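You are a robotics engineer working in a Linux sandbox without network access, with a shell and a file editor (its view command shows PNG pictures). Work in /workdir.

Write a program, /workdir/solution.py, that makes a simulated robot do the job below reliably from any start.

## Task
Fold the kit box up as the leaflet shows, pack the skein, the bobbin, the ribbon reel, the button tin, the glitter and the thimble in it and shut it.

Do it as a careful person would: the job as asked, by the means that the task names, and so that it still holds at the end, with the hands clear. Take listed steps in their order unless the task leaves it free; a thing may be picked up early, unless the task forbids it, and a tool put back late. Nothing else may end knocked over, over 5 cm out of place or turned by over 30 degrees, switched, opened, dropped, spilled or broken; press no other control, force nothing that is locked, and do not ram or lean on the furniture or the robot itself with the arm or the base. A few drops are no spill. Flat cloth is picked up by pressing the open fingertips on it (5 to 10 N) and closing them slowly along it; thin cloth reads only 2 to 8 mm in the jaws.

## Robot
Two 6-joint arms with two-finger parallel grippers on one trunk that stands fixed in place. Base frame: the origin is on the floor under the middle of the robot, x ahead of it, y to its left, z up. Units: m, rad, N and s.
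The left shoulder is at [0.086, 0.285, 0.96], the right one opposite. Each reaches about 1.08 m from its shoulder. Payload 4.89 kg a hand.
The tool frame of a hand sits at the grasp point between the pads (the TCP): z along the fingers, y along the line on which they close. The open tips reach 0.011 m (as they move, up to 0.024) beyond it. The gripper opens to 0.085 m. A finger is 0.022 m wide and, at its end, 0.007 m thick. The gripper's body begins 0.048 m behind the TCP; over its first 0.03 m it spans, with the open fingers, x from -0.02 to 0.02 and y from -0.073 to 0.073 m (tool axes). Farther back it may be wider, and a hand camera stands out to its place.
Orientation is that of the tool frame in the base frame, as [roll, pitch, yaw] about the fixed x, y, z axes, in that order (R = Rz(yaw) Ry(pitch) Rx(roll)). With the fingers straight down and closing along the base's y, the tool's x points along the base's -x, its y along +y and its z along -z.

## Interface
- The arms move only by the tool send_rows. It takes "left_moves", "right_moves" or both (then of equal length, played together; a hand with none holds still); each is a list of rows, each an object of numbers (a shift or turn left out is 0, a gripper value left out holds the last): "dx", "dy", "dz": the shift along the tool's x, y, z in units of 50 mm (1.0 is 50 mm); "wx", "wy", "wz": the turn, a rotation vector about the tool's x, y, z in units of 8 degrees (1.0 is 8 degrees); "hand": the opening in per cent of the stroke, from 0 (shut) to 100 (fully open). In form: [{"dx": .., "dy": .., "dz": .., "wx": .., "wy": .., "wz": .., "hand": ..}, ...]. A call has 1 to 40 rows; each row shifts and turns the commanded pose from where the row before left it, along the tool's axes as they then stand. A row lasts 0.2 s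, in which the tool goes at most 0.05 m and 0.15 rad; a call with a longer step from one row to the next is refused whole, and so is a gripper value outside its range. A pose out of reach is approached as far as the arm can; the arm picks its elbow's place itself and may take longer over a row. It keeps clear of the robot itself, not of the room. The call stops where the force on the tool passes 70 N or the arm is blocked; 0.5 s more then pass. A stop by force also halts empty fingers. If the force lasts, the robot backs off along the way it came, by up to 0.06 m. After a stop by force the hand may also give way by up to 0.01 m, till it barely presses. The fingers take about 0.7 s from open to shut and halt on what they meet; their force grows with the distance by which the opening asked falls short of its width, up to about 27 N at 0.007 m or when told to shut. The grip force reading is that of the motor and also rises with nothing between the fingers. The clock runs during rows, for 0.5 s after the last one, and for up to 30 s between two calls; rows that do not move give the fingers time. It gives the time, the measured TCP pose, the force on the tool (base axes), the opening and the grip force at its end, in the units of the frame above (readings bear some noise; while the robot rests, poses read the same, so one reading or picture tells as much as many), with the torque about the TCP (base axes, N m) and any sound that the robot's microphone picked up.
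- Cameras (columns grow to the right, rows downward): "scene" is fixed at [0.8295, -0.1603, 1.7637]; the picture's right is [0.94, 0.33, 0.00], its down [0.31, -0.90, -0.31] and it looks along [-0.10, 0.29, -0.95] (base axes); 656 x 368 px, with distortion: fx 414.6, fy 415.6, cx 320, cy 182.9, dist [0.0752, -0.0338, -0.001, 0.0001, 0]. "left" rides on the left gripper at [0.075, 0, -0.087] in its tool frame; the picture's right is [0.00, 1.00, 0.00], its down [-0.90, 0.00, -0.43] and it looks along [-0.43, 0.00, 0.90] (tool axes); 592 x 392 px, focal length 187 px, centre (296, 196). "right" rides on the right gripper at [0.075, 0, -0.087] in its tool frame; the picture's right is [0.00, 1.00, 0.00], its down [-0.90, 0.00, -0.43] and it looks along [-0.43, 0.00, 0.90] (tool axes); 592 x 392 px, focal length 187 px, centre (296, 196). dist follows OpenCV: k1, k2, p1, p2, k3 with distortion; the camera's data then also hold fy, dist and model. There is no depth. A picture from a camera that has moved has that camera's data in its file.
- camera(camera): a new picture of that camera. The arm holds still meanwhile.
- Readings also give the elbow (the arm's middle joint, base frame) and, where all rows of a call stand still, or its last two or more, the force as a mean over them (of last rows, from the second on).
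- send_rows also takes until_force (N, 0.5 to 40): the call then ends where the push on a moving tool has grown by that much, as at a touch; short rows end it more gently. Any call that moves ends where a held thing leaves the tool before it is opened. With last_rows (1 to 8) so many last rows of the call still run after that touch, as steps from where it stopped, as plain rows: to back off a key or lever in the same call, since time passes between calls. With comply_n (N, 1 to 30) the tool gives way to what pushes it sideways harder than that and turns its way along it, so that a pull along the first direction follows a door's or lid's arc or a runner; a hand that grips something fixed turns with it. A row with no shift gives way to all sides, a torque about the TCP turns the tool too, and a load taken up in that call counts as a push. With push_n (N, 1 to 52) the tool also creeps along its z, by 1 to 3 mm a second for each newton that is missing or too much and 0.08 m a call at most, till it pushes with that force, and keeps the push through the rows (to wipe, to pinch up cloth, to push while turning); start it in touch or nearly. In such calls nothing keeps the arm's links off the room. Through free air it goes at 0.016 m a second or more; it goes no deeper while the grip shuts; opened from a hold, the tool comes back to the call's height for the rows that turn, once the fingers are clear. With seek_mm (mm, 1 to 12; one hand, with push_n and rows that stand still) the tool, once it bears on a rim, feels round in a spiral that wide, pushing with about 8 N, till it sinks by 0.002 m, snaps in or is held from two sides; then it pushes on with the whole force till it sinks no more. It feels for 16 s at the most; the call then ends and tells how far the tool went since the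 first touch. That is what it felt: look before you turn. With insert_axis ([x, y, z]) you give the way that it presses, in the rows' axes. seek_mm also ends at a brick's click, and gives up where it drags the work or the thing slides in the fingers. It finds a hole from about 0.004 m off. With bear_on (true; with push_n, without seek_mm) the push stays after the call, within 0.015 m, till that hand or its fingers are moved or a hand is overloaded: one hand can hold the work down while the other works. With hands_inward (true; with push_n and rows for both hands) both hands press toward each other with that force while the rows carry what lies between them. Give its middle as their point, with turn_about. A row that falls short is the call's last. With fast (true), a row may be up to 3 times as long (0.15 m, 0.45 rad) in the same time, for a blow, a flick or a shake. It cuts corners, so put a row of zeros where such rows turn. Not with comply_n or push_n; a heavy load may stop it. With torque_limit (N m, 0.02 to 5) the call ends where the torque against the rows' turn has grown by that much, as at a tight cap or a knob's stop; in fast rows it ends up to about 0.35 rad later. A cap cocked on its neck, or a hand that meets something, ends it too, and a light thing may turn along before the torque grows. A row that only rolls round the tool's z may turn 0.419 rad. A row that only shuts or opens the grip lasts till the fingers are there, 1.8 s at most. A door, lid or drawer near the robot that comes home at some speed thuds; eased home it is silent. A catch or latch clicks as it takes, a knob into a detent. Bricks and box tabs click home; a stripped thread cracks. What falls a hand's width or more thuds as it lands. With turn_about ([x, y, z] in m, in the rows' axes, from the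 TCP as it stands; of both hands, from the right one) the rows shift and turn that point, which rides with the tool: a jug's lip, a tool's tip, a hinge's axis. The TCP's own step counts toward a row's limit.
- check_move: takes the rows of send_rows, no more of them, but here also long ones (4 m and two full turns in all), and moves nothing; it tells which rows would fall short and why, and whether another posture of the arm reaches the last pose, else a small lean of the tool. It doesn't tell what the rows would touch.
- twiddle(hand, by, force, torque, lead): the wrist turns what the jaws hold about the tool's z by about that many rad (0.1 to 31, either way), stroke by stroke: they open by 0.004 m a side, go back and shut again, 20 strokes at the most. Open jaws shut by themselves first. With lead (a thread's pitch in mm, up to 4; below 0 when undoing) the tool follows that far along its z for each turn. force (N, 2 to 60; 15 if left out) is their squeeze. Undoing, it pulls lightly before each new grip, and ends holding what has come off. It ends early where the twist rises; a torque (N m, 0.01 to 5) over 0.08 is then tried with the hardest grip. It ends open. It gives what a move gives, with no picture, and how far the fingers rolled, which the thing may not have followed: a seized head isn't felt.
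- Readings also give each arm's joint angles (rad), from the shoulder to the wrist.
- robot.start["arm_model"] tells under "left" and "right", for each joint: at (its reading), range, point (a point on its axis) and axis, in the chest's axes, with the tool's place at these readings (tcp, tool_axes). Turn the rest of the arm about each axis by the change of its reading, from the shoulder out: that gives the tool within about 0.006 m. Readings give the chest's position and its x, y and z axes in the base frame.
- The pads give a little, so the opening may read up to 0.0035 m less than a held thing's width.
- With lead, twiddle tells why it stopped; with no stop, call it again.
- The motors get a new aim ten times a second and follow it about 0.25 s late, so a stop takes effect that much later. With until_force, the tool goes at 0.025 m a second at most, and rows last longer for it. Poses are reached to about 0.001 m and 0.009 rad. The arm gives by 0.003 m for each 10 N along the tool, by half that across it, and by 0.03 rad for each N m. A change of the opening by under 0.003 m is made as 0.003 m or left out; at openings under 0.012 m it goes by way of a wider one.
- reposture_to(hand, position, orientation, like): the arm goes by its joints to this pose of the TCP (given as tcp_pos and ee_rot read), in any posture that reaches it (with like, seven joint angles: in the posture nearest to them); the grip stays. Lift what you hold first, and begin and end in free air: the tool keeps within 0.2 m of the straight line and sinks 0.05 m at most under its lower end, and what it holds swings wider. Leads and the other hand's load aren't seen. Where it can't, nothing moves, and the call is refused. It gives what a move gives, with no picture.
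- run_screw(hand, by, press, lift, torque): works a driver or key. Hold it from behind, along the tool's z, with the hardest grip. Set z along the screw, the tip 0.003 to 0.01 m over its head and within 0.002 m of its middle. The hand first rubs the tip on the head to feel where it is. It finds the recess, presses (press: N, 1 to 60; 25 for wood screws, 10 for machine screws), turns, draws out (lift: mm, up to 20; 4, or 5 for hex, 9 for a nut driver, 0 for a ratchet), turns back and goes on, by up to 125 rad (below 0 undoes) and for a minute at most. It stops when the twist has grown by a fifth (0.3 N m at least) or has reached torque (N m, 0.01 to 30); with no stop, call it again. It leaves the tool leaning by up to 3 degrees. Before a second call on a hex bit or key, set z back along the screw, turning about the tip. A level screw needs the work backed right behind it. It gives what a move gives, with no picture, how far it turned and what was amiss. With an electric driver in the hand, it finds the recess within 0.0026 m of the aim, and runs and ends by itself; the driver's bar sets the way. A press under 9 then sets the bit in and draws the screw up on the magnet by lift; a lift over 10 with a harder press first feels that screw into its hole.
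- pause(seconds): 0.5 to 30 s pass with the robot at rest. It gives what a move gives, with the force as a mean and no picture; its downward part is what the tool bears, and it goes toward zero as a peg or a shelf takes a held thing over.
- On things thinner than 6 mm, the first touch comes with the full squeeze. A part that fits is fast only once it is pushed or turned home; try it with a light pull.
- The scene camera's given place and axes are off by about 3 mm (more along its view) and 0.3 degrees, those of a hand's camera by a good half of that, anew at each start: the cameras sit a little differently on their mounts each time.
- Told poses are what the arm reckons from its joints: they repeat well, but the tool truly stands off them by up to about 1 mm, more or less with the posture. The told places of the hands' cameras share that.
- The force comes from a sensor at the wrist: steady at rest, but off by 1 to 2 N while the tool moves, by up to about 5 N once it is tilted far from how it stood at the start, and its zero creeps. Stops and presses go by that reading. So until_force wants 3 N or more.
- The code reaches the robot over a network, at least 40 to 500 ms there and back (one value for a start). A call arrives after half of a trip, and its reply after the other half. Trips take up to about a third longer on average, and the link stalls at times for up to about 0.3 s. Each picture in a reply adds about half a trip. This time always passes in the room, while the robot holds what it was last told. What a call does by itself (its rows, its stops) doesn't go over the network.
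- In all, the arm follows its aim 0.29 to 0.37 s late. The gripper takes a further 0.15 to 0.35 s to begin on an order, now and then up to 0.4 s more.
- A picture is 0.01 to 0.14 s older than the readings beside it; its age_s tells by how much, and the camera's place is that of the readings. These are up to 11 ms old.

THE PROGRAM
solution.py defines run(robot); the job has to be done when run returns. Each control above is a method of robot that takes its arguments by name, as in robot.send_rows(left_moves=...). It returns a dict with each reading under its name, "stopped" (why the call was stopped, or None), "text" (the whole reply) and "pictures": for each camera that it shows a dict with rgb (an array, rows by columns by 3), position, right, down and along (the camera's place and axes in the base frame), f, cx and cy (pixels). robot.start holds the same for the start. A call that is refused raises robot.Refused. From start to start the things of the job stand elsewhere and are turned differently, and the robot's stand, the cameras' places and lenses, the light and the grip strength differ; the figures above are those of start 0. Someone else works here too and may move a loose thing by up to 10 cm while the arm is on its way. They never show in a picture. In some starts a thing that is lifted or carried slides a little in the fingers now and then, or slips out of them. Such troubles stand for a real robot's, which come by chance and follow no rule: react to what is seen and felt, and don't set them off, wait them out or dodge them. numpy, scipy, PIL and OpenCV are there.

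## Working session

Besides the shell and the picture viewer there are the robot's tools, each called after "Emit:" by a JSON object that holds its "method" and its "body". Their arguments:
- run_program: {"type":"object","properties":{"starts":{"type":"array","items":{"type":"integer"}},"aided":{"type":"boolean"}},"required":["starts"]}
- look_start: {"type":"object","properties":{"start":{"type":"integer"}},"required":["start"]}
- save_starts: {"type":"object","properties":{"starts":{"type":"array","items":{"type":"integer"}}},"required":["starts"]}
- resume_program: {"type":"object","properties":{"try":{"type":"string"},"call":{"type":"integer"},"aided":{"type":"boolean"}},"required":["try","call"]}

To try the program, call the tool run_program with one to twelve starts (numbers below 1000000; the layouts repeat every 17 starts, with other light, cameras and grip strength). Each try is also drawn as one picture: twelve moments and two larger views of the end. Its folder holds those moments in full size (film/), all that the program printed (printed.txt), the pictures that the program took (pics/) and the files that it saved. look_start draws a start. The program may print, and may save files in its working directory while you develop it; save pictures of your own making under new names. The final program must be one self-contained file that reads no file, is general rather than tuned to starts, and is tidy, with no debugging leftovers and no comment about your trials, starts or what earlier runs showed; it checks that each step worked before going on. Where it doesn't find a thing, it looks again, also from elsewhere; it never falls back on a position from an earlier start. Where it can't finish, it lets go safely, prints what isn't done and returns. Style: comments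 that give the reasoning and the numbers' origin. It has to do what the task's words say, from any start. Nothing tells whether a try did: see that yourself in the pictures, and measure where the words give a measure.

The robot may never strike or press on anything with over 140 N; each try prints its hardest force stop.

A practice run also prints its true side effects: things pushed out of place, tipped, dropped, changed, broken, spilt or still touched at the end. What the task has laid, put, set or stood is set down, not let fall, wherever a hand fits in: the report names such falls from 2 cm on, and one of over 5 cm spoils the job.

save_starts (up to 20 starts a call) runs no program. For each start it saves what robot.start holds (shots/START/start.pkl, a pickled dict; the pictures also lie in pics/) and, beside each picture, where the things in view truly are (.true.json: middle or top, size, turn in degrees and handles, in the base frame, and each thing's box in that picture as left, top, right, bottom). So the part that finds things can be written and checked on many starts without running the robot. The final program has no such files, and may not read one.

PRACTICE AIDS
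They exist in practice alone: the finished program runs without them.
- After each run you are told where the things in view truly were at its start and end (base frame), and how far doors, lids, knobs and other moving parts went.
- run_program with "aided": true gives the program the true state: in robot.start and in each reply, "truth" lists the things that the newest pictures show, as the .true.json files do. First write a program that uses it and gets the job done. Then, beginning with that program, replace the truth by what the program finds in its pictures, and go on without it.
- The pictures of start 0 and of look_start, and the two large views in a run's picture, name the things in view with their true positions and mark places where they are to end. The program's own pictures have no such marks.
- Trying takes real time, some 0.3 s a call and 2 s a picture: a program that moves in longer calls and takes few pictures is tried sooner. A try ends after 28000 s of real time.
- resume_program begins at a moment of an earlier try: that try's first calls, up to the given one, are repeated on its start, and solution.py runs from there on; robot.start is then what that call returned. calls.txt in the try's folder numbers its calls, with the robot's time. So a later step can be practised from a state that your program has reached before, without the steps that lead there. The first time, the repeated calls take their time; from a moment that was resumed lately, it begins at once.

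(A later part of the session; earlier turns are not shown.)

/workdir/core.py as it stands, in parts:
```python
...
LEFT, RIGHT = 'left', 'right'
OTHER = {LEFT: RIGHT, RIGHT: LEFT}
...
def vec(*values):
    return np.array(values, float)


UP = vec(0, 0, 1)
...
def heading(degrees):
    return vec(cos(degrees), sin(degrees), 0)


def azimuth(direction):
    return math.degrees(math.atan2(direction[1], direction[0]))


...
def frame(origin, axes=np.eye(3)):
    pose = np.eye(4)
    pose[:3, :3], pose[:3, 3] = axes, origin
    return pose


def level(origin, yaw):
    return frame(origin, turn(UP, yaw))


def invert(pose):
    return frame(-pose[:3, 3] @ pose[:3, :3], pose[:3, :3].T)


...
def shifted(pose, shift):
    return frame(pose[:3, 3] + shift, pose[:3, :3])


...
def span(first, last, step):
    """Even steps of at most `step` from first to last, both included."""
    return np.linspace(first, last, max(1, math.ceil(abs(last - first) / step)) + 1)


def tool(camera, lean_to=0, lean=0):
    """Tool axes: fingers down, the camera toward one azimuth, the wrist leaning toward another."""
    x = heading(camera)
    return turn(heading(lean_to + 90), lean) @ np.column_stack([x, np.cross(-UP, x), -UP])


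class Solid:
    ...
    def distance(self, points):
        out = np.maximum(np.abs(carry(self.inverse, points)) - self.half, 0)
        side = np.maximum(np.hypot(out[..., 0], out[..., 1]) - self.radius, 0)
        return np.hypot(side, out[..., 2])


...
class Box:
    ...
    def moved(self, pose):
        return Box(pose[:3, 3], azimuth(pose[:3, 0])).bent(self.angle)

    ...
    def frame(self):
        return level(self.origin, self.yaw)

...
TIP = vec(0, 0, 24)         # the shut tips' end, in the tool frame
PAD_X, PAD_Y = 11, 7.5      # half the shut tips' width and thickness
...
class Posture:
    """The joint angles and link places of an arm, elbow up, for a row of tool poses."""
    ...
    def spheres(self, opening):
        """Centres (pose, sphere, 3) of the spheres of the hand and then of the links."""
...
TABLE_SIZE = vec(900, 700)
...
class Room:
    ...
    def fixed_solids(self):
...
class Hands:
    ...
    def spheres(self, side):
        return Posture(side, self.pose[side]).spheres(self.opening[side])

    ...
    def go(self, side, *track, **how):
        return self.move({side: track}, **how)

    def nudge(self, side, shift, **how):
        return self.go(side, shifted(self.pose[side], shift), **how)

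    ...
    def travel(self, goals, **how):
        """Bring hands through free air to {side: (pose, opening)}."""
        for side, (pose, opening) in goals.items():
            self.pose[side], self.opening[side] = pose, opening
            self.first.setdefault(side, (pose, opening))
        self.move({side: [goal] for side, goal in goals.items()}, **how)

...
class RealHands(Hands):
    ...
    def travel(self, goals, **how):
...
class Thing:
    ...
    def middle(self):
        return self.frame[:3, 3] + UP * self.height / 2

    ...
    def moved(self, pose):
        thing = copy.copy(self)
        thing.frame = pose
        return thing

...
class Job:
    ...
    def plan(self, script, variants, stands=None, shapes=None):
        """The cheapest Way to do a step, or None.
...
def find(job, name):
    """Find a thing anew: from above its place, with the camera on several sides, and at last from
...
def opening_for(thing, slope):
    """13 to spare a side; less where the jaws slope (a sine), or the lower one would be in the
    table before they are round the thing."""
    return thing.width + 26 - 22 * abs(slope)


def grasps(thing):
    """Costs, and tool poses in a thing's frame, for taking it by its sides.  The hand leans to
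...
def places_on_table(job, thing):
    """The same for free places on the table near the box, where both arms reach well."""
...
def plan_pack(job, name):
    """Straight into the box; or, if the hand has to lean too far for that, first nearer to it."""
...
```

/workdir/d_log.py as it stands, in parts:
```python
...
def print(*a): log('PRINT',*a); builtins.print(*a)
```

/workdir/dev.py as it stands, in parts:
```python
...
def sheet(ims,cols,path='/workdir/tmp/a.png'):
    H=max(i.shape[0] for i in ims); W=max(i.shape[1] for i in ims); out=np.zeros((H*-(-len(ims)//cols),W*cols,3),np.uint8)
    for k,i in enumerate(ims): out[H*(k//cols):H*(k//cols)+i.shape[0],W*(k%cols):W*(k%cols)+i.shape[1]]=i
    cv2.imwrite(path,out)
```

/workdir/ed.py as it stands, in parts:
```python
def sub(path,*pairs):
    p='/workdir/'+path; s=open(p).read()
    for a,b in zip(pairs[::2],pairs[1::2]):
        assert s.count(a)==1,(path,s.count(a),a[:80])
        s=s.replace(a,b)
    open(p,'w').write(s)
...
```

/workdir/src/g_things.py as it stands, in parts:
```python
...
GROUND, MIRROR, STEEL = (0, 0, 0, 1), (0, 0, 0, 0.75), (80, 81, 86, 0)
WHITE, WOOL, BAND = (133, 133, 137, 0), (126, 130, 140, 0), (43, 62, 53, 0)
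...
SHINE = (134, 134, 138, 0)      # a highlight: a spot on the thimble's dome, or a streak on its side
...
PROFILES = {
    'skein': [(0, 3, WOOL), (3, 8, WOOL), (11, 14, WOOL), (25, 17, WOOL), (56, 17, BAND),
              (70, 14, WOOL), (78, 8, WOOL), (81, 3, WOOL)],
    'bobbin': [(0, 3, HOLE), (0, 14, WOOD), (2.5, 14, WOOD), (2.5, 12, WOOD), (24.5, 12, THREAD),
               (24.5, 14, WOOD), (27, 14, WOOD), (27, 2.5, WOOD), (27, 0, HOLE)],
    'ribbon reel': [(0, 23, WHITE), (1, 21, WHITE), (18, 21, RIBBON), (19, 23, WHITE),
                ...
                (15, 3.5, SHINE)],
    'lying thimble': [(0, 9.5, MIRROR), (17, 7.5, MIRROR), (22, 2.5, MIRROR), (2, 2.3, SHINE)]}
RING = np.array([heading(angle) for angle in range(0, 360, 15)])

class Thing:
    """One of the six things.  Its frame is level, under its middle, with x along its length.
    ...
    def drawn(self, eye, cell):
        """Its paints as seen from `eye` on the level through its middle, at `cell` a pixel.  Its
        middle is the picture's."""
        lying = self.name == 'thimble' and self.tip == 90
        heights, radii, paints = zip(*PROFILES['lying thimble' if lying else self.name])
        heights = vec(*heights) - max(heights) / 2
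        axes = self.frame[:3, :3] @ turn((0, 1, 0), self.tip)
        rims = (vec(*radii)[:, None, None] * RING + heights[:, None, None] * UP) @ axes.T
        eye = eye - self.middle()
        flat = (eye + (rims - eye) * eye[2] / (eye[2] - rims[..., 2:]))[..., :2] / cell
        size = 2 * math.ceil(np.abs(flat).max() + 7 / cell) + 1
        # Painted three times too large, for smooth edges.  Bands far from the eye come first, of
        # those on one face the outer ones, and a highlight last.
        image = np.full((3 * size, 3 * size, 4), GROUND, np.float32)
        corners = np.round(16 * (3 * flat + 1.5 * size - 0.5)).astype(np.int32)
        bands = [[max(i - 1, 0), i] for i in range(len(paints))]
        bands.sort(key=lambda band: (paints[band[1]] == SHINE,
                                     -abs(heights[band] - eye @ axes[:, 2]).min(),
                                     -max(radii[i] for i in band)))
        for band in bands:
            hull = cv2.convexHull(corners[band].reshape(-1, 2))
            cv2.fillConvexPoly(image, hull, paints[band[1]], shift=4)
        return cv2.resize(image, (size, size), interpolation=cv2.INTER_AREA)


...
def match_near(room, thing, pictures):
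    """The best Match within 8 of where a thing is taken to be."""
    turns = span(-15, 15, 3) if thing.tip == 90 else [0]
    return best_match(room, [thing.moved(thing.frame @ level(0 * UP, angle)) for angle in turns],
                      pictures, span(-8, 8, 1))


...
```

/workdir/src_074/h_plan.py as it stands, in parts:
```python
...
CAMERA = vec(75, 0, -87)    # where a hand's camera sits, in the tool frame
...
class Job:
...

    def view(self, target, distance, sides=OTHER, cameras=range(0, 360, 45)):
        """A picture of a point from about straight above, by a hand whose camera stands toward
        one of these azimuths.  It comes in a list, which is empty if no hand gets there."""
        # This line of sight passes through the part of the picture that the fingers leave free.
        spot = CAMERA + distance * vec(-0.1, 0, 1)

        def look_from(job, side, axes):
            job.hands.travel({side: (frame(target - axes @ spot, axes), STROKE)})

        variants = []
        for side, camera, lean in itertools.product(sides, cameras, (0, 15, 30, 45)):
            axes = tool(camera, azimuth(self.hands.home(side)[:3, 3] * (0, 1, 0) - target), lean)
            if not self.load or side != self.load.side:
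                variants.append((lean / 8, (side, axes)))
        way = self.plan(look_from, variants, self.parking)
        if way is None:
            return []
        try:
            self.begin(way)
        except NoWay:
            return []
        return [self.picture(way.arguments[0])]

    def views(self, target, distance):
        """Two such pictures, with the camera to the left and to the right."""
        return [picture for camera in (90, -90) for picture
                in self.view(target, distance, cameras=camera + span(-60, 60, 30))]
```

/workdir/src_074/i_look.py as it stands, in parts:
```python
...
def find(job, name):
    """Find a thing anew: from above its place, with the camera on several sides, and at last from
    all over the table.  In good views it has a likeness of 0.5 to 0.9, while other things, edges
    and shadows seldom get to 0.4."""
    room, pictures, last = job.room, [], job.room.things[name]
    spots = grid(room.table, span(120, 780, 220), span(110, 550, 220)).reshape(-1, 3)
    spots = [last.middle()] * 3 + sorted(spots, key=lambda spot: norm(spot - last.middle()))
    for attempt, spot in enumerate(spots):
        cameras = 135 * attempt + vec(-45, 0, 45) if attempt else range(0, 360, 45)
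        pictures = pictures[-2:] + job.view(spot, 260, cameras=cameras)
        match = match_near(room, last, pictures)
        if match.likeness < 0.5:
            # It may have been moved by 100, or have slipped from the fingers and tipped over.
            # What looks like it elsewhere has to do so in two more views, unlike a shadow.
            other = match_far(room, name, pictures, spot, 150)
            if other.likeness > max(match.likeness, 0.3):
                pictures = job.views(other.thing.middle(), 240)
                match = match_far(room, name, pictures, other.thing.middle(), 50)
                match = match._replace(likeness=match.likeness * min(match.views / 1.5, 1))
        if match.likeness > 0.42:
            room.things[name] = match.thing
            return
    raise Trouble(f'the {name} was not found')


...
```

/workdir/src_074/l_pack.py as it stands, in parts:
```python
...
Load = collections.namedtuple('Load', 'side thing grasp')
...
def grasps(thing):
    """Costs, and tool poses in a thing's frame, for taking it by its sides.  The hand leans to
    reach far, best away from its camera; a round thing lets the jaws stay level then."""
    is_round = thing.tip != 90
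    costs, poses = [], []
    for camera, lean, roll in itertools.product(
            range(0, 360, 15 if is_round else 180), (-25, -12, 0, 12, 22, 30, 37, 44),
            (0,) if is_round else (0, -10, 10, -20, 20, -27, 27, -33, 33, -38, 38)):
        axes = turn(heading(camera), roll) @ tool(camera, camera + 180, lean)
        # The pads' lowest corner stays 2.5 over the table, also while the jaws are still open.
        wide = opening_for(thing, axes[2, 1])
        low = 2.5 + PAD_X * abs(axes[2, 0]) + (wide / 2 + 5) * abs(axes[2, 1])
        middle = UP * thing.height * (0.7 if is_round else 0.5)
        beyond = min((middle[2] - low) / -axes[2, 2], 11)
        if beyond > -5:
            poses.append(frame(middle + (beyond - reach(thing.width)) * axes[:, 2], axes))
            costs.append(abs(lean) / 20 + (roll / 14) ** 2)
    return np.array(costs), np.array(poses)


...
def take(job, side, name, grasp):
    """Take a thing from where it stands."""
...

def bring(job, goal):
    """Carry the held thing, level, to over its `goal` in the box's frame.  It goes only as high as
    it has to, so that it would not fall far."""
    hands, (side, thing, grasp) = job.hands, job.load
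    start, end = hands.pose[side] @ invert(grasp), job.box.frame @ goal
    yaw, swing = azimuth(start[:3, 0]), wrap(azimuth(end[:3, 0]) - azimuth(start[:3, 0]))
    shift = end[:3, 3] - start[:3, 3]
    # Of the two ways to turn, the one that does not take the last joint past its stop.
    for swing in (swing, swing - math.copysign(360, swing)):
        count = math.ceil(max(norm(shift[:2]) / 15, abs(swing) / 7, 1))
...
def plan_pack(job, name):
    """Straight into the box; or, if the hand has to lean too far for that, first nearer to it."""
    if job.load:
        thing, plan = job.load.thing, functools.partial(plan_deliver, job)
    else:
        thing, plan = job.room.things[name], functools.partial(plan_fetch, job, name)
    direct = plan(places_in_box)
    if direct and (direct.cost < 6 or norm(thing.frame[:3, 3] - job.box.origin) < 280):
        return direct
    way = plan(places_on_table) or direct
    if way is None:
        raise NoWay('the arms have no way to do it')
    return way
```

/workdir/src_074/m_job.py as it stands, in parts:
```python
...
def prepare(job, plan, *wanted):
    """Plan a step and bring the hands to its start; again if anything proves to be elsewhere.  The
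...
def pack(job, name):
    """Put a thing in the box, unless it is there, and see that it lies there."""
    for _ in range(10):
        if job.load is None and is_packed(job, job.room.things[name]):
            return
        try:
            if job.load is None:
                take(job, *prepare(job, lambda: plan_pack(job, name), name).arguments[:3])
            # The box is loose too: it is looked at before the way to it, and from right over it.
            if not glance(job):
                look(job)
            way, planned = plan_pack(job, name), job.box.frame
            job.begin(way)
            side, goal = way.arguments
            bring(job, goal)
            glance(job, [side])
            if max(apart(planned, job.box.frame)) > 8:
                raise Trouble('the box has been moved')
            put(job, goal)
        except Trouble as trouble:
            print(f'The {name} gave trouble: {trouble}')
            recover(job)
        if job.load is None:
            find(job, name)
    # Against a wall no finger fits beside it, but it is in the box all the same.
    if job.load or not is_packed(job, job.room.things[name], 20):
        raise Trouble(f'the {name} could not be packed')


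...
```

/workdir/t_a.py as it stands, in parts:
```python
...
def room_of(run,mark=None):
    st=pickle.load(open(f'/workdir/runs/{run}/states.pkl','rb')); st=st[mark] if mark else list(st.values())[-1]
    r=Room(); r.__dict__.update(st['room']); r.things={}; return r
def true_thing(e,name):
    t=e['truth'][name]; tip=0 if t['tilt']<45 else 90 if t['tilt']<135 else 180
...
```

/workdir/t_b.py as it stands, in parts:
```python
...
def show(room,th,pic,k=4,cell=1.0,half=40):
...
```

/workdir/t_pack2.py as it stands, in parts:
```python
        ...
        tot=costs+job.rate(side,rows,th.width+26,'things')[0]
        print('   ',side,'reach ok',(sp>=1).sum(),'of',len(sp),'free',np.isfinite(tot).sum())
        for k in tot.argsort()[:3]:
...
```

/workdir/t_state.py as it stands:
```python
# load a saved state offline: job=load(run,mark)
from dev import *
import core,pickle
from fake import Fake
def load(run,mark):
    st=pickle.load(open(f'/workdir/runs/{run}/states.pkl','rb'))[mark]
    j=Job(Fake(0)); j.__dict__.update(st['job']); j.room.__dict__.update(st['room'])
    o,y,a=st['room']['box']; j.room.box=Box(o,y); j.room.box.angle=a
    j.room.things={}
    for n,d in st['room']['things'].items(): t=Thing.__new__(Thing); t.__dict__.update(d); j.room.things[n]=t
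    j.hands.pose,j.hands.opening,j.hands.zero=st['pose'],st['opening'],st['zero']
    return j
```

View /workdir/tmp/a.png

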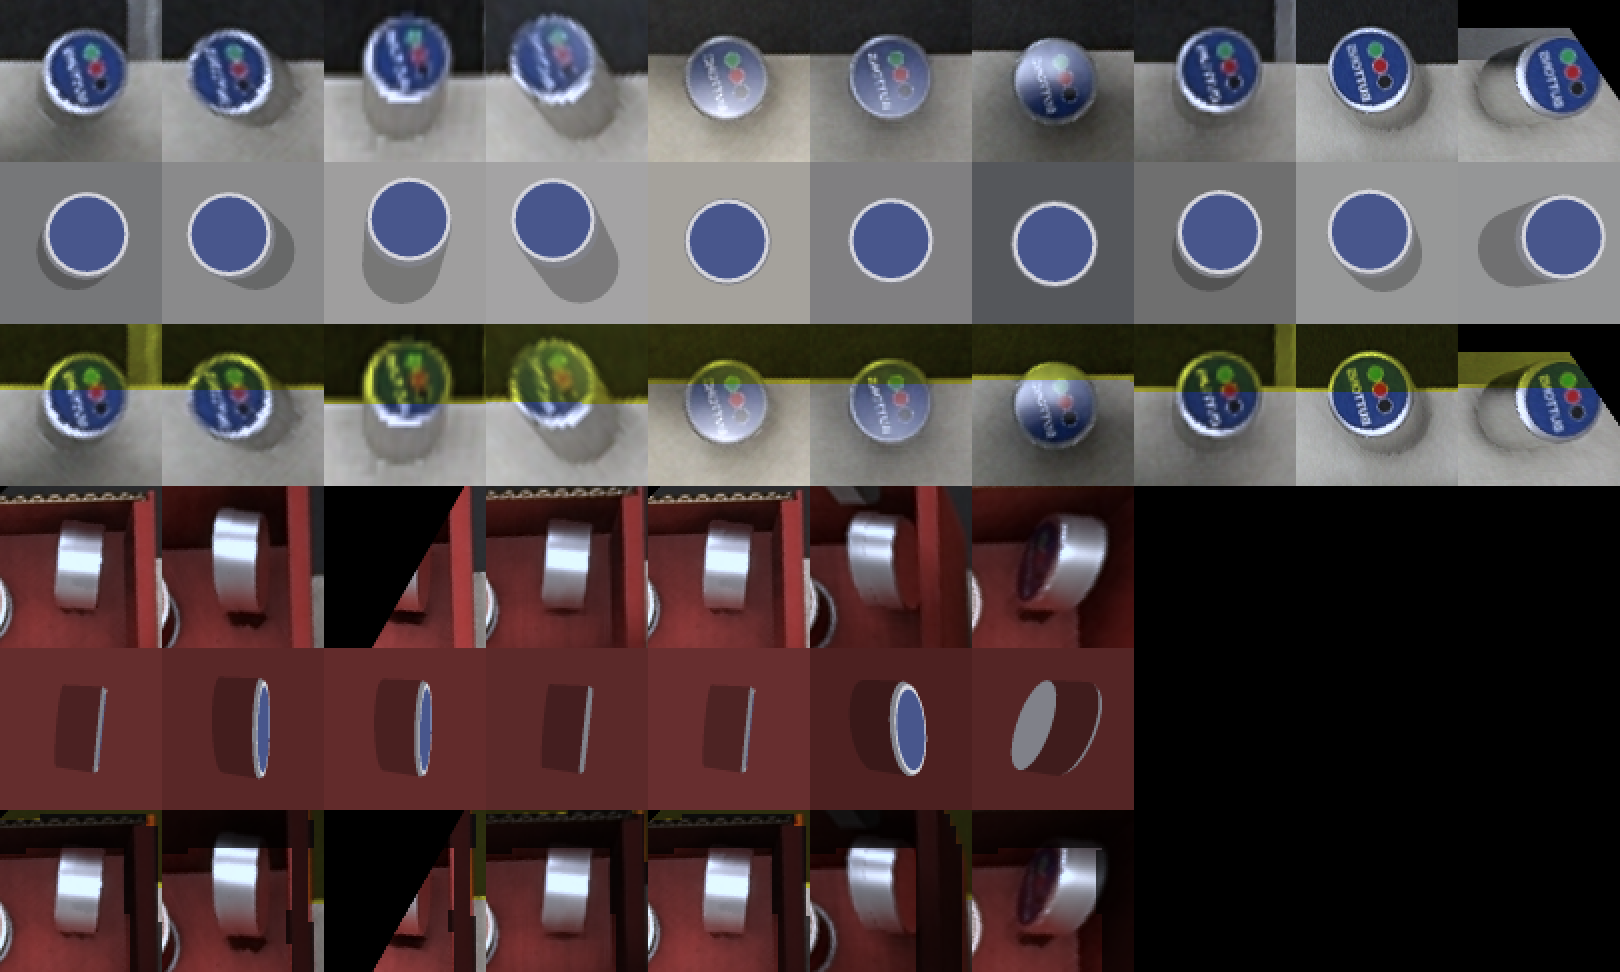

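```bash
cd /workdir && cat > e.py <<'E'
from ed import *
sub('src/g_things.py',"""    'lying thimble': [(0, 9.5, MIRROR), (17, 7.5, MIRROR), (22, 2.5, MIRROR), (2, 2.3, SHINE)]}
""","""    # Steel that faces up mirrors the lamp and the ceiling, and not the ground.
    'lying button tin': [(0, 20, MIRROR), (21, 21, WHITE), (21, 20, WHITE), (21, 0, MIRROR)],
    'lying thimble': [(0, 9.5, MIRROR), (17, 7.5, MIRROR), (22, 2.5, MIRROR), (2, 2.3, SHINE)]}
""","""        lying = self.name == 'thimble' and self.tip == 90
        heights, radii, paints = zip(*PROFILES['lying thimble' if lying else self.name])
""","""        lying = self.tip == 90 and PROFILES.get('lying ' + self.name)
        heights, radii, paints = zip(*(lying or PROFILES[self.name]))
""")
sub('src/h_plan.py',"""    def view(self, target, distance, sides=OTHER, cameras=range(0, 360, 45)):
        \"\"\"A picture of a point from about straight above, by a hand whose camera stands toward
        one of these azimuths.  It comes in a list, which is empty if no hand gets there.\"\"\"
        # This line of sight passes through the part of the picture that the fingers leave free.
        spot = CAMERA + distance * vec(-0.1, 0, 1)
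""","""    def view(self, target, distance, sides=OTHER, cameras=range(0, 360, 45), slant=0.1):
        \"\"\"A picture of a point from above, by a hand whose camera stands toward one of these
        azimuths.  It comes in a list, which is empty if no hand gets there.\"\"\"
        # Lines of sight that slant by 0.1 to 0.3 pass where the fingers leave the picture free.
        spot = CAMERA + distance * vec(-slant, 0, 1)
""","""        \"\"\"Two such pictures, with the camera to the left and to the right.\"\"\"
        return [picture for camera in (90, -90) for picture
                in self.view(target, distance, cameras=camera + span(-60, 60, 30))]
""","""        \"\"\"Two such pictures from the left and the right, so that one at least is free of glare.\"\"\"
        return [picture for camera in (90, -90) for picture
                in self.view(target, distance, cameras=camera + span(-60, 60, 30), slant=0.3)]
""")
sub('src/i_look.py',"""        pictures = pictures[-2:] + job.view(spot, 260, cameras=cameras)
        match = match_near(room, last, pictures)
""","""        pictures = pictures[-2:] + job.view(spot, 250, cameras=cameras, slant=0.3)
        # Coarse views add up, but one with glare on the thing must not spoil a clear one.
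        match = max((match_near(room, last, some) for some in (pictures, pictures[-1:])),
                    key=lambda match: match.likeness)
""")
E
python e.py; python build.py; python t_b.py | tail -7; cat > t_reach.py <<'E'
from t_state import *
import sys
j=load('074_start51','fold the back wall'); j.hands.live=False
all_=dict(j.room.things)
def ok(name,x,y,yaw,tip=0):
    j.room.things={name:Thing(name,level(vec(x,y,740),yaw),tip)}
    try: return plan_pack(j,name)
    except NoWay: return None
for name,yaw,tip in [('skein',0,90),('skein',30,90),('skein',60,90),('skein',90,90),('bobbin',0,0),('thimble',0,0),('ribbon reel',0,0),('thimble',90,90),('bobbin',90,90)]:
    out=[]
    for x in range(1060,1200,10):
        w=ok(name,x,290,yaw,tip)
        if not w: break
        out.append('%.0f'%w.cost)
    print(name,yaw,tip,'fails at',x,out,flush=True)
print(j.room.table[:3,3],azimuth(j.room.table[:3,0]),TABLE_SIZE)
E
python t_reach.py
```

```text
334 0.52/1.00
336 0.44/1.00
338 0.00/0.00
340 0.50/1.00
342 0.52/1.00
344 0.32/0.77
346 0.36/0.95
skein 0 90 fails at 1090 ['2', '3', '18']
skein 30 90 fails at 1110 ['2', '3', '4', '5', '5']
skein 60 90 fails at 1110 ['5', '5', '9', '10', '11']
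skein 90 90 fails at 1110 ['8', '8', '9', '10', '11']
bobbin 0 0 fails at 1110 ['3', '4', '5', '5', '6']
thimble 0 0 fails at 1110 ['3', '3', '3', '4', '4']
ribbon reel 0 0 fails at 1110 ['2', '3', '7', '8', '8']
thimble 90 90 fails at 1090 ['5', '5', '5']
bobbin 90 90 fails at 1110 ['6', '6', '9', '10', '11']
[231.69  -4.22 739.5 ] 0.09324968637964481 [900. 700.]
```

```bash
cd /workdir && cat src/c_arm.py; sed -n 84,407p src/d_hands.py
```

```text
# ---------------------------------------------------------------------------------------------
# The arms: inverse kinematics, and a body of spheres to keep them off things
# ---------------------------------------------------------------------------------------------

# From the arm_model that the robot gives; the left arm is the right one's mirror image.
SHOULDER = vec(60, -420, 960)
UPPER_ARM, FOREARM, WRIST_LINK, WRIST_OFFSET, WRIST_TO_TCP = 425, 392, 100, 134, 242
JOINT_LOW = vec(-2.967, -1.658, 0.035, -1.152, -2.967, -3.054)
JOINT_HIGH = vec(2.967, 1.955, 2.862, 4.765, 2.967, 3.054)
# Kept free at the joint stops (rad); most at the elbow, which gets slow and soft near straight.
JOINT_SPARE = vec(0.1, 0.1, 0.15, 0.1, 0.1, 0.1)

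STROKE = 85                 # the jaws' full opening
TIP = vec(0, 0, 24)         # the shut tips' end, in the tool frame
PAD_X, PAD_Y = 11, 7.5      # half the shut tips' width and thickness


def reach(opening):
    """How far the tips stand beyond the TCP: they swing on links 57.5 long."""
    return 24 - 57.2 + np.sqrt(57.5 ** 2 - (opening / 2 - 5.5) ** 2)


class Posture:
    """The joint angles and link places of an arm, elbow up, for a row of tool poses."""

    def __init__(self, side, poses):
        self.poses = poses = np.reshape(poses, (-1, 4, 4))
        self.mirror = mirror = vec(1, -1 if side == LEFT else 1, 1)
        x, z = poses[:, :3, 0] * mirror, poses[:, :3, 2] * mirror
        centre = poses[:, :3, 3] * mirror - WRIST_TO_TCP * z - SHOULDER
        spread = np.maximum(norm(centre[:, :2]), WRIST_OFFSET)
        pan = np.arctan2(centre[:, 1], centre[:, 0]) - np.arcsin(WRIST_OFFSET / spread)
        ahead = np.column_stack([np.cos(pan), np.sin(pan), 0 * pan])
        self.across = np.column_stack([-ahead[:, 1], ahead[:, 0], 0 * pan])
        link = np.cross(z, self.across)
        sine = np.maximum(norm(link), 1e-6)
        self.link = link = link / sine[:, None]
        self.wrist = centre - WRIST_LINK * link - WRIST_OFFSET * self.across
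        far, high = dot(self.wrist, ahead), self.wrist[:, 2]
        cosine = (far ** 2 + high ** 2 - UPPER_ARM ** 2 - FOREARM ** 2) / (2 * UPPER_ARM * FOREARM)
        bend = np.arccos(np.clip(cosine, -1, 1))
        lift = np.arctan2(far, high) - np.arctan2(FOREARM * np.sin(bend),
                                                  UPPER_ARM + FOREARM * np.cos(bend))
        self.elbow = UPPER_ARM * (ahead * np.sin(lift)[:, None] + UP * np.cos(lift)[:, None])
        self.joints = np.column_stack([
            pan, lift, bend, lift + bend + np.arctan2(link[:, 2], dot(link, ahead)),
            np.arctan2(sine, dot(z, self.across)),
            np.arctan2(dot(np.cross(x, link), z), -dot(link, x))])
        room = np.minimum(self.joints - JOINT_LOW, JOINT_HIGH - self.joints)
        self.spare = (room / JOINT_SPARE).min(1)    # 1 or more where all joints have their spare

    def smooth(self):
        """False where the last joint would have to pass its stop from one pose to the next."""
        return np.abs(np.diff(self.joints[:, 5])).max(initial=0) < math.pi

    def rolled_to(self, roll):
        """The same poses, turned about the fingers till the last joint reads `roll`."""
        by = (roll - self.joints[:, 5]) * self.mirror[1]
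        poses = self.poses.copy()
        poses[:, :3, :3] = poses[:, :3, :3] @ Rotation.from_rotvec(by[:, None] * UP).as_matrix()
        return poses

    def spheres(self, opening):
        """Centres (pose, sphere, 3) of the spheres of the hand and then of the links."""
        hand = hand_spheres(np.broadcast_to(opening, len(self.poses)))
        hand = hand @ self.poses[:, :3, :3].transpose(0, 2, 1) + self.poses[:, None, :3, 3]
        parts = np.stack([self.elbow, self.wrist, self.across, self.link], axis=1)
        links = (LINK_SPHERES[:, :4] @ parts + SHOULDER) * self.mirror
        return np.concatenate([hand, links], axis=1)


def finger_spheres():
    """Spheres of both fingers, from the gripper's outline: x, y, z and radius when shut, and the
    share of the tips' motion that each one follows."""
    rows = [(5.5, 3, 18, 6.5, 1), (5.5, 3, 7, 6.5, 1), (5.5, 3.5, -6, 7.5, 1),   # pad
            (4, 12, -23, 12, 1),                                                 # its carrier
            (6, 31, -38, 13, 0.75), (6, 48, -56, 14, 0.35), (0, 46, -74, 18, 0.2),  # outer link
            (10, 12, -40, 11, 0.5)]                                              # inner link
    return np.array([(x * i, y * j, z, r, share) for x, y, z, r, share in rows
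                     for i in ((1, -1) if x else (1,)) for j in (1, -1)], float)


FINGER_SPHERES = finger_spheres()
# Palm, body and wrist along the tool's z, then the camera and its bracket.
BODY_SPHERES = np.array([(0, -20, -70, 24), (0, 20, -70, 24), (0, 0, -102, 42), (0, 0, -135, 42),
                         (0, 0, -170, 43), (0, 0, -205, 43), (0, 0, -255, 45),
                         (50, 0, -112, 24), (80, -8, -102, 24), (80, 8, -102, 24)], float)
# Shares of (elbow, wrist, across, wrist link) that lead from the shoulder to each centre, and
# its radius: shoulder, upper arm, elbow, forearm, and the two wrist housings.
LINK_SPHERES = np.array(
    [(0, 0, 0, 0, 75), (0, 0, 150, 0, 68)]
    + [(s, 0, 138, 0, 55) for s in (0.2, 0.4, 0.6, 0.8)]
    + [(1, 0, across, 0, 64) for across in (20, 85, 150)]
    + [(1 - s, s, 7, 0, 45) for s in np.linspace(0.15, 0.88, 7)]
    + [(0, 1, across, 0, 45) for across in (-10, 40, 85)]
    + [(0, 1, 134, along, 45) for along in (-10, 45, 105)], float)
RADII = np.concatenate([FINGER_SPHERES[:, 3], BODY_SPHERES[:, 3], LINK_SPHERES[:, 4]])
PADS = 16                                           # the first so many spheres: pads and carriers
HAND = len(FINGER_SPHERES) + len(BODY_SPHERES)      # the first so many: the whole hand


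def hand_spheres(openings):
    """Centres of the hand's spheres in the tool frame, for each opening."""
    fingers = np.tile(FINGER_SPHERES[:, :3], (len(openings), 1, 1))
    follows = FINGER_SPHERES[:, 4]
    fingers[..., 1] += np.sign(FINGER_SPHERES[:, 1]) * follows * openings[:, None] / 2
    fingers[..., 2] += follows * (reach(openings)[:, None] - TIP[2])
    return np.concatenate([fingers, np.tile(BODY_SPHERES[:, :3], (len(openings), 1, 1))], axis=1)


def sphere_gaps(a, a_radii, b, b_radii):
    """Gaps (pose, sphere of a, sphere of b) between two sets of spheres."""
    squares = dot(a, a)[..., None] + dot(b, b)[..., None, :] - 2 * a @ np.swapaxes(b, -1, -2)
    return np.sqrt(np.maximum(squares, 0)) - a_radii[:, None] - b_radii


class Hands:
    """Both hands in a rehearsal: moves are only checked, and the least gap is kept.

    A track is a list of poses, or of (pose, opening) where the jaws are to move as well.
    """

    live = False
    clicks = 0          # how many have been heard
    ROW_TURN = 8        # just under the 0.15 rad that a row may turn
    CHECK_STEP = 15     # poses are checked this far apart; less than a finger is wide
    STIFFNESS = 2.8     # N for each mm that the tool is held back from its aim

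    def __init__(self, room, pose, opening):
        self.room, self.pose, self.opening = room, dict(pose), dict(opening)
        self.least, self.spare, self.swept, self.first = np.inf, np.inf, [], {}

    def spheres(self, side):
        return Posture(side, self.pose[side]).spheres(self.opening[side])

    def steps(self, tracks, step):
        """Cut tracks into steps of equal number: {side: (poses, openings)}."""
        out = {side: ([self.pose[side]], [self.opening[side]]) for side in tracks}
        for ways in zip(*tracks.values()):
            ways = [way if isinstance(way, tuple) else (way, out[side][1][-1])
                    for side, way in zip(tracks, ways)]
            sizes = [apart(out[side][0][-1], pose) for side, (pose, _) in zip(tracks, ways)]
            count = max(math.ceil(max(far / step, angle / self.ROW_TURN, 1) - 1e-6)
                        for far, angle in sizes)
            for side, (pose, opening) in zip(tracks, ways):
                out[side][0].extend(between(out[side][0][-1], pose, count))
                out[side][1].extend([opening] * count)
        return {side: (np.array(poses), np.array(openings, float))
                for side, (poses, openings) in out.items()}

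    def move(self, tracks, step=30, touch=None, shapes=None, close=False, until_force=None):
        """Move along tracks by `step` a row.  `touch` and `shapes` are as in Room.gap; `close`
        marks work where the hands are nearer to each other than their spheres can tell.  Returns
        whether the move was ended by meeting `until_force`."""
        bodies = {}
        for side, (poses, openings) in self.steps(tracks, self.CHECK_STEP).items():
            posture = Posture(side, poses)
            self.spare = min(self.spare, posture.spare.min())
            if self.spare < 1 or not posture.smooth():
                raise NoWay(f'out of the {side} arm\'s reach')
            bodies[side] = spheres = posture.spheres(openings)
            self.least = min(self.least, self.room.gap(spheres, touch, shapes).min(),
                             own_gap(spheres).min())
            self.pose[side], self.opening[side] = poses[-1], openings[-1]
            self.swept.append(spheres)
        if len(self.pose) == 2:
            left, right = (bodies[s] if s in bodies else self.spheres(s) for s in (LEFT, RIGHT))
            self.least = min(self.least, gap_between(left, right, not close).min())
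        if self.least < 0:
            raise NoWay('something is in the way')
        return False

    def go(self, side, *track, **how):
        return self.move({side: track}, **how)

    def nudge(self, side, shift, **how):
        return self.go(side, shifted(self.pose[side], shift), **how)

    def grip(self, side, opening, touch='card', **how):
        self.go(side, (self.pose[side], opening), touch=touch, **how)

    def travel(self, goals, **how):
        """Bring hands through free air to {side: (pose, opening)}."""
        for side, (pose, opening) in goals.items():
            self.pose[side], self.opening[side] = pose, opening
            self.first.setdefault(side, (pose, opening))
        self.move({side: [goal] for side, goal in goals.items()}, **how)

    def measured(self, side):
        """Where the tool is; in a rehearsal, where it was sent."""
        return self.pose[side]

    def width(self, side):
        """What the jaws read; in a rehearsal, what was asked."""
        return self.opening[side]

    def force(self, side):
        """The force on a hand; none in a rehearsal."""
        return np.zeros(3)

    def wait(self, seconds):
        """Stand still; nothing to rehearse."""

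    def press(self, side, direction, force, within):
        """Go on or back along `direction` till the push is `force`; nothing to rehearse."""

    def holds(self, side, force=4):
        """Whether the jaws press on something with this force; in a rehearsal they do."""
        return True

    def expect_hold(self, side, least, most):
        """Check that the jaws hold something of a width in this range; nothing to rehearse."""

    def expect_height(self, side, least, most):
        """The same for the height over the table at which something holds the tips up."""

    def route(self, side, goal, opening):
        """Poses that lead through free air to `goal`, or None.

        Place, lean and the last joint's angle are blended, so the hand turns the way round that
        does not meet that joint's stop.  Tried in turn: straight there; up, over and down; and
        the same by way of a chance point.
        """
        ends = Posture(side, [self.pose[side], goal])
        first, last = ends.poses[:, :3, 3]
        widest, other = max(opening, self.opening[side]), self.spheres(OTHER[side])
        twist = math.degrees(abs(ends.joints[1, 5] - ends.joints[0, 5]))
        twist += math.degrees(math.acos(min(1, ends.poses[0, :3, 2] @ goal[:3, 2])))

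        def gaps(posture):
            spheres = posture.spheres(widest)
            return np.min([self.room.gap(spheres), gap_between(spheres, other), own_gap(spheres)],
                          axis=0)

        def through(knots):
            # The hand turns on the middle legs only, and the way is cut finely enough to check.
            run = np.cumsum([0, *norm(np.diff(knots[1:-1], axis=0)) + 1e-3])
            turned = np.concatenate([[0], run / run[-1], [1]])
            cost = np.maximum(norm(np.diff(knots, axis=0)) / 20, np.diff(turned) * twist / 5)
            cost = np.cumsum([0, *cost + 1e-3])
            at = span(0, cost[-1], 1)
            share = np.interp(at, cost, turned)[:, None]
            z = (1 - share) * ends.poses[0, :3, 2] + share * goal[:3, 2]
            z /= norm(z)[:, None]
            y = np.cross(z, (1, 0, 0))
            y /= norm(y)[:, None]
            poses = np.tile(np.eye(4), (len(at), 1, 1))
            poses[:, :3, :3] = np.stack([np.cross(y, z), y, z], axis=-1)
            poses[:, :3, 3] = np.column_stack([np.interp(at, cost, k) for k in knots.T])
            return Posture(side, poses).rolled_to(np.interp(share[:, 0], (0, 1), ends.joints[:, 5]))

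        chance, at_ends, best = np.random.default_rng(0), gaps(ends), (-np.inf, None)
        for attempt in range(250 if at_ends[1] > -3 else 0):
            rise = (0, 0, 60, 130, 220)[attempt] if attempt < 5 else chance.uniform(0, 300)
            height = max(first[2], last[2]) + rise
            knots = np.array([first, (*first[:2], height), (*last[:2], height), last])
            if attempt == 0:
                knots = np.array([first, first, last, last])
            elif attempt >= 5:
                knots[1:3, 2] = chance.uniform((first[2], last[2]), height + 1)
                knots[1:3] += chance.normal(0, (30, 30, 0), (2, 3)) * (attempt % 2)
                aside = knots[1:3].mean(0) + chance.normal(0, (170, 170, 50))
                knots = np.insert(knots, 2, aside, axis=0)
            posture = Posture(side, through(knots))
            if posture.spare.min() < min(1, ends.spare.min()) - 0.2:
                continue
            # 25 free on the way, or 10 at a pinch; near an end that has less, the gap has to grow.
            places, free = posture.poses[:, :3, 3], gaps(posture)
            need = np.minimum(at_ends[0] + norm(places - first) / 6,
                              at_ends[1] + norm(places - last) / 6).clip(max=25)
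            short = (free - need).min()
            if short > best[0] and (free > np.minimum(need - 6, 10)).all():
                best = short, posture.poses
            if short > -2 or attempt > 60 and best[0] > -6:
                break
        return best[1]


class RealHands(Hands):
    """Both hands of the robot."""

    live = True

    def __init__(self, robot, room):
        self.robot, self.reply = robot, robot.start
        super().__init__(room, {side: self.measured(side) for side in OTHER},
                         {side: self.width(side) for side in OTHER})
        self.zero = {side: vec(*self.reply[f'{side}_ft_force']) for side in OTHER}

    def measured(self, side):
        axes = Rotation.from_euler('xyz', self.reply[f'{side}_ee_rot']).as_matrix()
        return frame(1000 * vec(*self.reply[f'{side}_tcp_pos']), axes)

    def width(self, side):
        return min(1000 * self.reply[f'{side}_width'], STROKE)

    def force(self, side):
        return vec(*self.reply[f'{side}_ft_force']) - self.zero[side]

    def call(self, control, **arguments):
        try:
            reply = getattr(self.robot, control)(**arguments)
        except self.robot.Refused as refusal:
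            raise Trouble(f'the robot refused a call: {refusal}') from None
        self.clicks += sum(line.count('click') for line in reply['text'].splitlines()
                           if line.startswith('heard'))
        if control != 'camera':     # that one brings no readings
            self.reply = reply
        return reply

    def wait(self, seconds):
        self.call('pause', seconds=seconds)

    def move(self, tracks, step=30, touch=None, shapes=None, close=False, until_force=None):
        steps, rows = self.steps(tracks, step), {}
        for side, (poses, openings) in steps.items():
            posture = Posture(side, poses)
            if posture.spare[1:].min() < min(0.2, posture.spare[0]) or not posture.smooth():
                raise NoWay(f'out of the {side} arm\'s reach')
            rows[side] = []
            for i in range(1, len(poses)):
                change = invert(poses[i - 1]) @ poses[i]
                twist = Rotation.from_matrix(change[:3, :3]).as_rotvec(degrees=True)
                row = dict(zip(('dx', 'dy', 'dz', 'wx', 'wy', 'wz'),
                               [*(change[:3, 3] / 50).tolist(), *(twist / 8).tolist()]))
                if openings[i] != openings[i - 1]:
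                    row['hand'] = float(np.clip(100 * openings[i] / STROKE, 0, 100))
                rows[side].append(row)
        count, options = len(poses) - 1, {'until_force': until_force} if until_force else {}
        holding = [side for side in OTHER if self.holds(side) and not close]
        for first in range(0, count, 40):
            last = min(first + 40, count)
            self.call('send_rows', **{f'{side}_moves': rows[side][first:last] for side in rows},
                      **options)
            for side, (poses, openings) in steps.items():
                self.pose[side], self.opening[side] = poses[last], openings[last]
            stopped = self.reply['stopped']
            if not stopped:
                continue
            if until_force and 'as was asked' in stopped:
                # The robot then aims at the point of the way that the tool got to.
                for side, (poses, _) in steps.items():
                    fine = np.concatenate([between(*ends, 60) for ends in zip(poses, poses[1:])])
                    here = self.measured(side)
                    self.pose[side] = min(fine, key=lambda pose: sum(apart(pose, here)))
                return True
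            # After any other stop, it aims at where the hands are.
            for side in OTHER:
                self.pose[side] = self.measured(side)
                if side not in holding:
                    self.opening[side] = self.width(side)
            carrying = any(np.ptp(steps[side][1]) == 0 for side in holding if side in steps)
            if 'left the tool' not in stopped or carrying:
                raise Trouble(stopped.split(';')[0])
            # It also says so when a soft thing gives way to jaws that close; the caller checks the
            # grip.  And when open jaws cease to touch the card with both fingers; that is no loss.
            if all(np.allclose(poses[0], poses[-1]) and openings[-1] < openings[0]
                   for poses, openings in steps.values()):
                return False
            row = first + int(re.search(r'row (\d+)', stopped)[1])
            return self.move({side: list(zip(*steps[side]))[row:] for side in steps}, step,
                             close=close, until_force=until_force)
        return False

    def press(self, side, direction, force, within):
        for _ in range(6):
            missing = force + self.force(side) @ direction
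            if abs(missing) < 0.15 * force or within <= 0:
                break
            further = np.clip(missing / self.STIFFNESS, -6, min(within, 6))
            self.nudge(side, further * direction, step=4)
            within -= further
        if -self.force(side) @ direction < 0.4 * force:
            raise Trouble(f'the {side} hand met nothing where it was to push')

    def holds(self, side, force=4):
        # Empty jaws read up to 2 N while they stand open, but the full force when they are shut.
        return self.width(side) > 1.5 and self.reply[f'{side}_grip_force'] > force

    def expect_hold(self, side, least, most):
        if not self.holds(side):
            raise Trouble(f'the {side} jaws hold nothing')
        if not least <= self.width(side) <= most:
            raise Trouble(f'the {side} jaws read {self.width(side):.0f} mm, not {least} to {most}')

    def expect_height(self, side, least, most):
        height = carry(self.measured(side), TIP)[2] - self.room.top
        if not least <= height <= most:
            raise Trouble(f'the {side} hand rests {height:.0f} mm high, not {least} to {most}')

    def travel(self, goals, **how):
        goals = {side: (pose, opening) for side, (pose, opening) in goals.items()
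                 if max(apart(self.pose[side], pose)) > 0.1 or opening != self.opening[side]}
        # One hand after the other; if each is in the other's way, both first go home.
        homes = {side: (self.home(side), self.opening[side]) for side in goals}
        direct, detours = (list(itertools.permutations(ends.items())) for ends in (goals, homes))
        for legs in direct + [detour + order for detour in detours for order in direct]:
            trial, routes = Hands(self.room, self.pose, self.opening), []
            for side, (pose, opening) in legs:
                routes.append(trial.route(side, pose, opening))
                if routes[-1] is None:
                    break
                trial.pose[side], trial.opening[side] = pose, opening
            else:
                for (side, (_, opening)), route in zip(legs, routes):
                    self.follow(side, route, opening)
                return
        raise NoWay('no free way for the arms')

    def home(self, side):
        """High in front of the arm's own shoulder, above all that stands on the table."""
        y = SHOULDER[1] if side == RIGHT else -SHOULDER[1]
        return frame(vec(420, y, self.room.top + 360), tool(180))

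    def follow(self, side, poses, opening):
        """Play a finely cut route in rows of nearly full length, and check where it ended."""
        cost = np.cumsum([0] + [max(far / 44, angle / (self.ROW_TURN - 0.7)) + 1e-6 for far, angle
                                in map(apart, poses[:-1], poses[1:])])
        track = []
        for at in span(0, cost[-1], 1)[1:-1]:
            i = np.searchsorted(cost, at) - 1
            fine = between(poses[i], poses[i + 1], 20)
            track.append(fine[min(19, int(20 * (at - cost[i]) / (cost[i + 1] - cost[i])))])
        # The last row stands still, so that the arm has settled for a picture.
        self.go(side, *[(pose, opening) for pose in track + [poses[-1]] * 2], step=49)
        for patience in (True, False):
            far, angle = apart(self.measured(side), self.pose[side])
            if far < 2.5 and angle < 1.2:       # twice what the arm is said to be good to
                break
            if patience:
                self.wait(0.7)
            else:
                # Rows are steps from the robot's own aim, and a stop has moved that.
                self.pose[side] = self.measured(side)
                if far > 15 or angle > 6:
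                    raise Trouble(f'the {side} arm did not get where it was sent')
                self.go(side, poses[-1], poses[-1])
        self.zero[side] = vec(*self.reply[f'{side}_ft_force'])
```

```bash
cd /workdir && cat > t_reach2.py <<'E'
from t_state import *
j=load('074_start51','fold the back wall'); j.hands.live=False
for name,yaw,tip,x in [('bobbin',0,0,1100),('bobbin',0,0,1110),('bobbin',0,0,1120),('skein',90,90,1110),('skein',0,90,1090)]:
    j.room.things={}; thing=Thing(name,level(vec(x,290,740),yaw),tip)
    costs,poses=grasps(thing); rows=thing.frame @ np.stack([poses @ frame(-75 * UP), poses], axis=1)
    p=Posture(LEFT,rows); sp=p.spare.reshape(-1,2).min(1); S=p.spheres(np.repeat(opening_for(thing, poses[:, 2, 1]), 2))
    gap=j.room.gap(S,'things').reshape(-1,2).min(1)
    print(name,x,len(poses),'reach ok',(sp>1).sum(),'gap ok',(gap>0).sum(),'both',((sp>1)&(gap>0)).sum(),'best gap',gap[sp>1].max(initial=-99))
    print('   wall',min(s.distance(thing.middle()[None]).min() for s in j.room.fixed_solids()))
    k=np.flatnonzero((sp>1))
    print('   leans',np.unique(np.degrees(np.arccos(-poses[k,2,2])).round()))
    pl=places_on_table(j,thing); print('   places',len(pl[0]))
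E
python t_reach2.py
```

```text
bobbin 1100 192 reach ok 4 gap ok 31 both 1 best gap 32.18935258327588
   wall 51.21064398176259
   leans [37. 44.]
   places 150
bobbin 1110 192 reach ok 2 gap ok 21 both 0 best gap -39.022751036144356
   wall 41.21065722576964
   leans [44.]
   places 150
bobbin 1120 192 reach ok 0 gap ok 13 both 0 best gap -99.0
   wall 31.210670469776687
   leans []
   places 150
skein 1110 96 reach ok 0 gap ok 7 both 0 best gap -99.0
   wall 41.21065722576964
   leans []
   places 150
skein 1090 96 reach ok 0 gap ok 27 both 0 best gap -99.0
   wall 61.21063073775554
   leans []
   places 150
```

```bash
cd /workdir && cat > e.py <<'E'
from ed import *
sub('src/l_pack.py',"(-25, -12, 0, 12, 22, 30, 37, 44),","(-25, -12, 0, 12, 22, 30, 37, 44, 51, 58),",
"""def bring(job, goal):
""",'''def rake(job, side, name, axes):
    """Draw a lying thing nearer, with the shut tips' lower corner hooked behind its top."""
    hands, thing, outward = job.hands, job.room.things[name], heading(azimuth(axes[:, 2]))
    hook = thing.middle() + 0.3 * thing.width * (outward + UP)
    pose = frame(hook - axes @ (TIP - (PAD_X, 0, 0)), axes)
    hands.travel({side: (shifted(pose, 60 * UP - 40 * outward), 0)})
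    job.load = Load(side, job.room.things.pop(name), invert(thing.frame) @ pose)
    hands.go(side, shifted(pose, 20 * UP), touch='things')
    hands.go(side, pose, step=4, touch='things', until_force=3)
    hands.nudge(side, -50 * outward, step=5, touch='things')
    hands.nudge(side, 60 * UP, touch='things')
    job.load, job.room.things[name] = None, thing.moved(shifted(thing.frame, -50 * outward))


def bring(job, goal):
''',
"""    way = plan(places_on_table) or direct
    if way is None:
""","""    way = plan(places_on_table) or direct
    if way is None and thing.tip == 90 and not job.load:
        # Lying across the arm at the end of its reach, it would need one finger under the table.
        variants = [(lean / 20, (side, name, tool(camera, camera + 180, lean)))
                    for side in OTHER for camera in range(-90, 91, 10) for lean in (44, 51, 58, 65)]
        way = job.plan(rake, variants, job.parking)
    if way is None:
""")
sub('src/m_job.py',"""                take(job, *prepare(job, lambda: plan_pack(job, name), name).arguments[:3])
""","""                way = prepare(job, lambda: plan_pack(job, name), name)
                if way.script is rake:
                    rake(job, *way.arguments)
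                    find(job, name)
                    continue
                take(job, *way.arguments[:3])
""")
E
python e.py; python build.py; sed -i "s/out.append('%.0f'%w.cost)/out.append(w.script.__name__[0]+'%.0f'%w.cost)/; s/^all_=.*/j.room.table[0,3]+=100/" t_reach.py; python t_reach.py; cat > t_c.py <<'E'
from t_b import *
E=recs.load('074_start51'); room=room_of('074_start51'); ims=[]
for e in [e for e in E if e['n']>=297][:9]:
    room.box=e['box']; th=true_thing(e,'skein'); m=match_near(room,th,[e['pic']])
    print(e['n'],'%.2f/%.2f'%m[1:],m.thing.frame[:2,3]-th.frame[:2,3]); ims.append(show(room,th,e['pic'],2,1,50))
sheet(ims,9)
E
python t_c.py
```

```text
skein 0 90 fails at 1110 ['f2', 'f3', 'f18', 'r4', 'r5']
skein 30 90 fails at 1130 ['f2', 'f3', 'f4', 'f5', 'f5', 'f9', 'f11']
skein 60 90 fails at 1110 ['f5', 'f5', 'f9', 'f10', 'f11']
skein 90 90 fails at 1110 ['f8', 'f8', 'f9', 'f10', 'f11']
bobbin 0 0 fails at 1120 ['f3', 'f4', 'f5', 'f5', 'f6', 'f9']
thimble 0 0 fails at 1120 ['f3', 'f3', 'f3', 'f4', 'f4', 'f5']
ribbon reel 0 0 fails at 1120 ['f2', 'f3', 'f7', 'f8', 'f8', 'f9']
thimble 90 90 fails at 1110 ['f5', 'f5', 'f5', 'r3', 'r4']
bobbin 90 90 fails at 1110 ['f6', 'f6', 'f9', 'f10', 'f11']
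[331.69  -4.22 739.5 ] 0.09324968637964481 [900. 700.]
297 0.84/1.00 [-2.  0.]
299 0.71/1.00 [-2.  1.]
301 0.85/1.00 [-2.  0.]
303 0.78/1.00 [-2.  1.]
305 0.67/1.00 [-1.  1.]
307 0.85/1.00 [-2.  1.]
309 0.78/1.00 [-2.  1.]
311 0.67/1.00 [-1.  1.]
313 0.84/1.00 [-2.  1.]
```

```bash
cd /workdir && cat > t_reach3.py <<'E'
from dev import *
for y in (290,420,150):
  for lean in (30,44,51,58,65,72,80):
    best=(0,)
    for cam in range(-40,41,2):
        xs=np.arange(1000,1200,1.); P=np.array([frame(vec(x,y,760),tool(cam,cam+180,lean)) for x in xs]); p=Posture(LEFT,P); ok=p.spare>1
        if ok.any() and xs[ok].max()>best[0]: best=(xs[ok].max(),cam,p.joints[ok][-1].round(2))
    print(y,lean,best)
E
python t_reach3.py; grep -n "def tool" -A10 src/a_head.py
```

```text
290 30 (np.float64(1082.0), -12, array([-0.03,  1.53,  0.19,  2.23,  1.45,  2.93]))
290 44 (np.float64(1110.0), -14, array([-0.05,  1.59,  0.19,  2.53,  1.37,  2.93]))
290 51 (np.float64(1117.0), -14, array([-0.06,  1.63,  0.19,  2.69,  1.34,  2.95]))
290 58 (np.float64(1118.0), -16, array([-0.07,  1.67,  0.2 ,  2.85,  1.28,  2.95]))
290 65 (np.float64(1112.0), -20, array([-0.09,  1.71,  0.2 ,  3.  ,  1.17,  2.94]))
290 72 (np.float64(1097.0), -26, array([-0.13,  1.75,  0.19,  3.14,  1.02,  2.94]))
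290 80 (np.float64(1057.0), -38, array([-0.19,  1.8 ,  0.19,  3.3 ,  0.74,  2.95]))
420 30 (np.float64(1090.0), -6, array([-0.16,  1.53,  0.19,  2.22,  1.44,  2.91]))
420 44 (np.float64(1118.0), -8, array([-0.18,  1.6 ,  0.19,  2.53,  1.35,  2.91]))
420 51 (np.float64(1125.0), -8, array([-0.18,  1.63,  0.19,  2.69,  1.32,  2.93]))
420 58 (np.float64(1126.0), -10, array([-0.2 ,  1.67,  0.19,  2.84,  1.26,  2.94]))
420 65 (np.float64(1120.0), -12, array([-0.21,  1.7 ,  0.22,  3.01,  1.19,  2.95]))
420 72 (np.float64(1106.0), -18, array([-0.25,  1.75,  0.19,  3.15,  1.04,  2.95]))
420 80 (np.float64(1066.0), -30, array([-0.31,  1.79,  0.21,  3.31,  0.75,  2.95]))
150 30 (np.float64(1054.0), -20, array([0.11, 1.53, 0.19, 2.23, 1.45, 2.93]))
150 44 (np.float64(1083.0), -22, array([0.08, 1.59, 0.19, 2.53, 1.36, 2.92]))
150 51 (np.float64(1090.0), -22, array([0.08, 1.63, 0.2 , 2.69, 1.33, 2.94]))
150 58 (np.float64(1091.0), -24, array([0.06, 1.67, 0.2 , 2.85, 1.27, 2.95]))
150 65 (np.float64(1085.0), -28, array([0.04, 1.71, 0.2 , 3.  , 1.17, 2.94]))
150 72 (np.float64(1069.0), -34, array([0.01, 1.75, 0.2 , 3.15, 1.02, 2.94]))
150 80 (0,)
128:def tool(camera, lean_to=0, lean=0):
129-    """Tool axes: fingers down, the camera toward one azimuth, the wrist leaning toward another."""
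130-    x = heading(camera)
131-    return turn(heading(lean_to + 90), lean) @ np.column_stack([x, np.cross(-UP, x), -UP])
132-
133-
134-class Solid:
135-    """A block with half sizes `half`, grown sideways by `radius` (so also a standing cylinder)."""
136-
137-    def __init__(self, pose, half, radius=0):
138-        self.inverse, self.half, self.radius = invert(pose), vec(*half), radius
```

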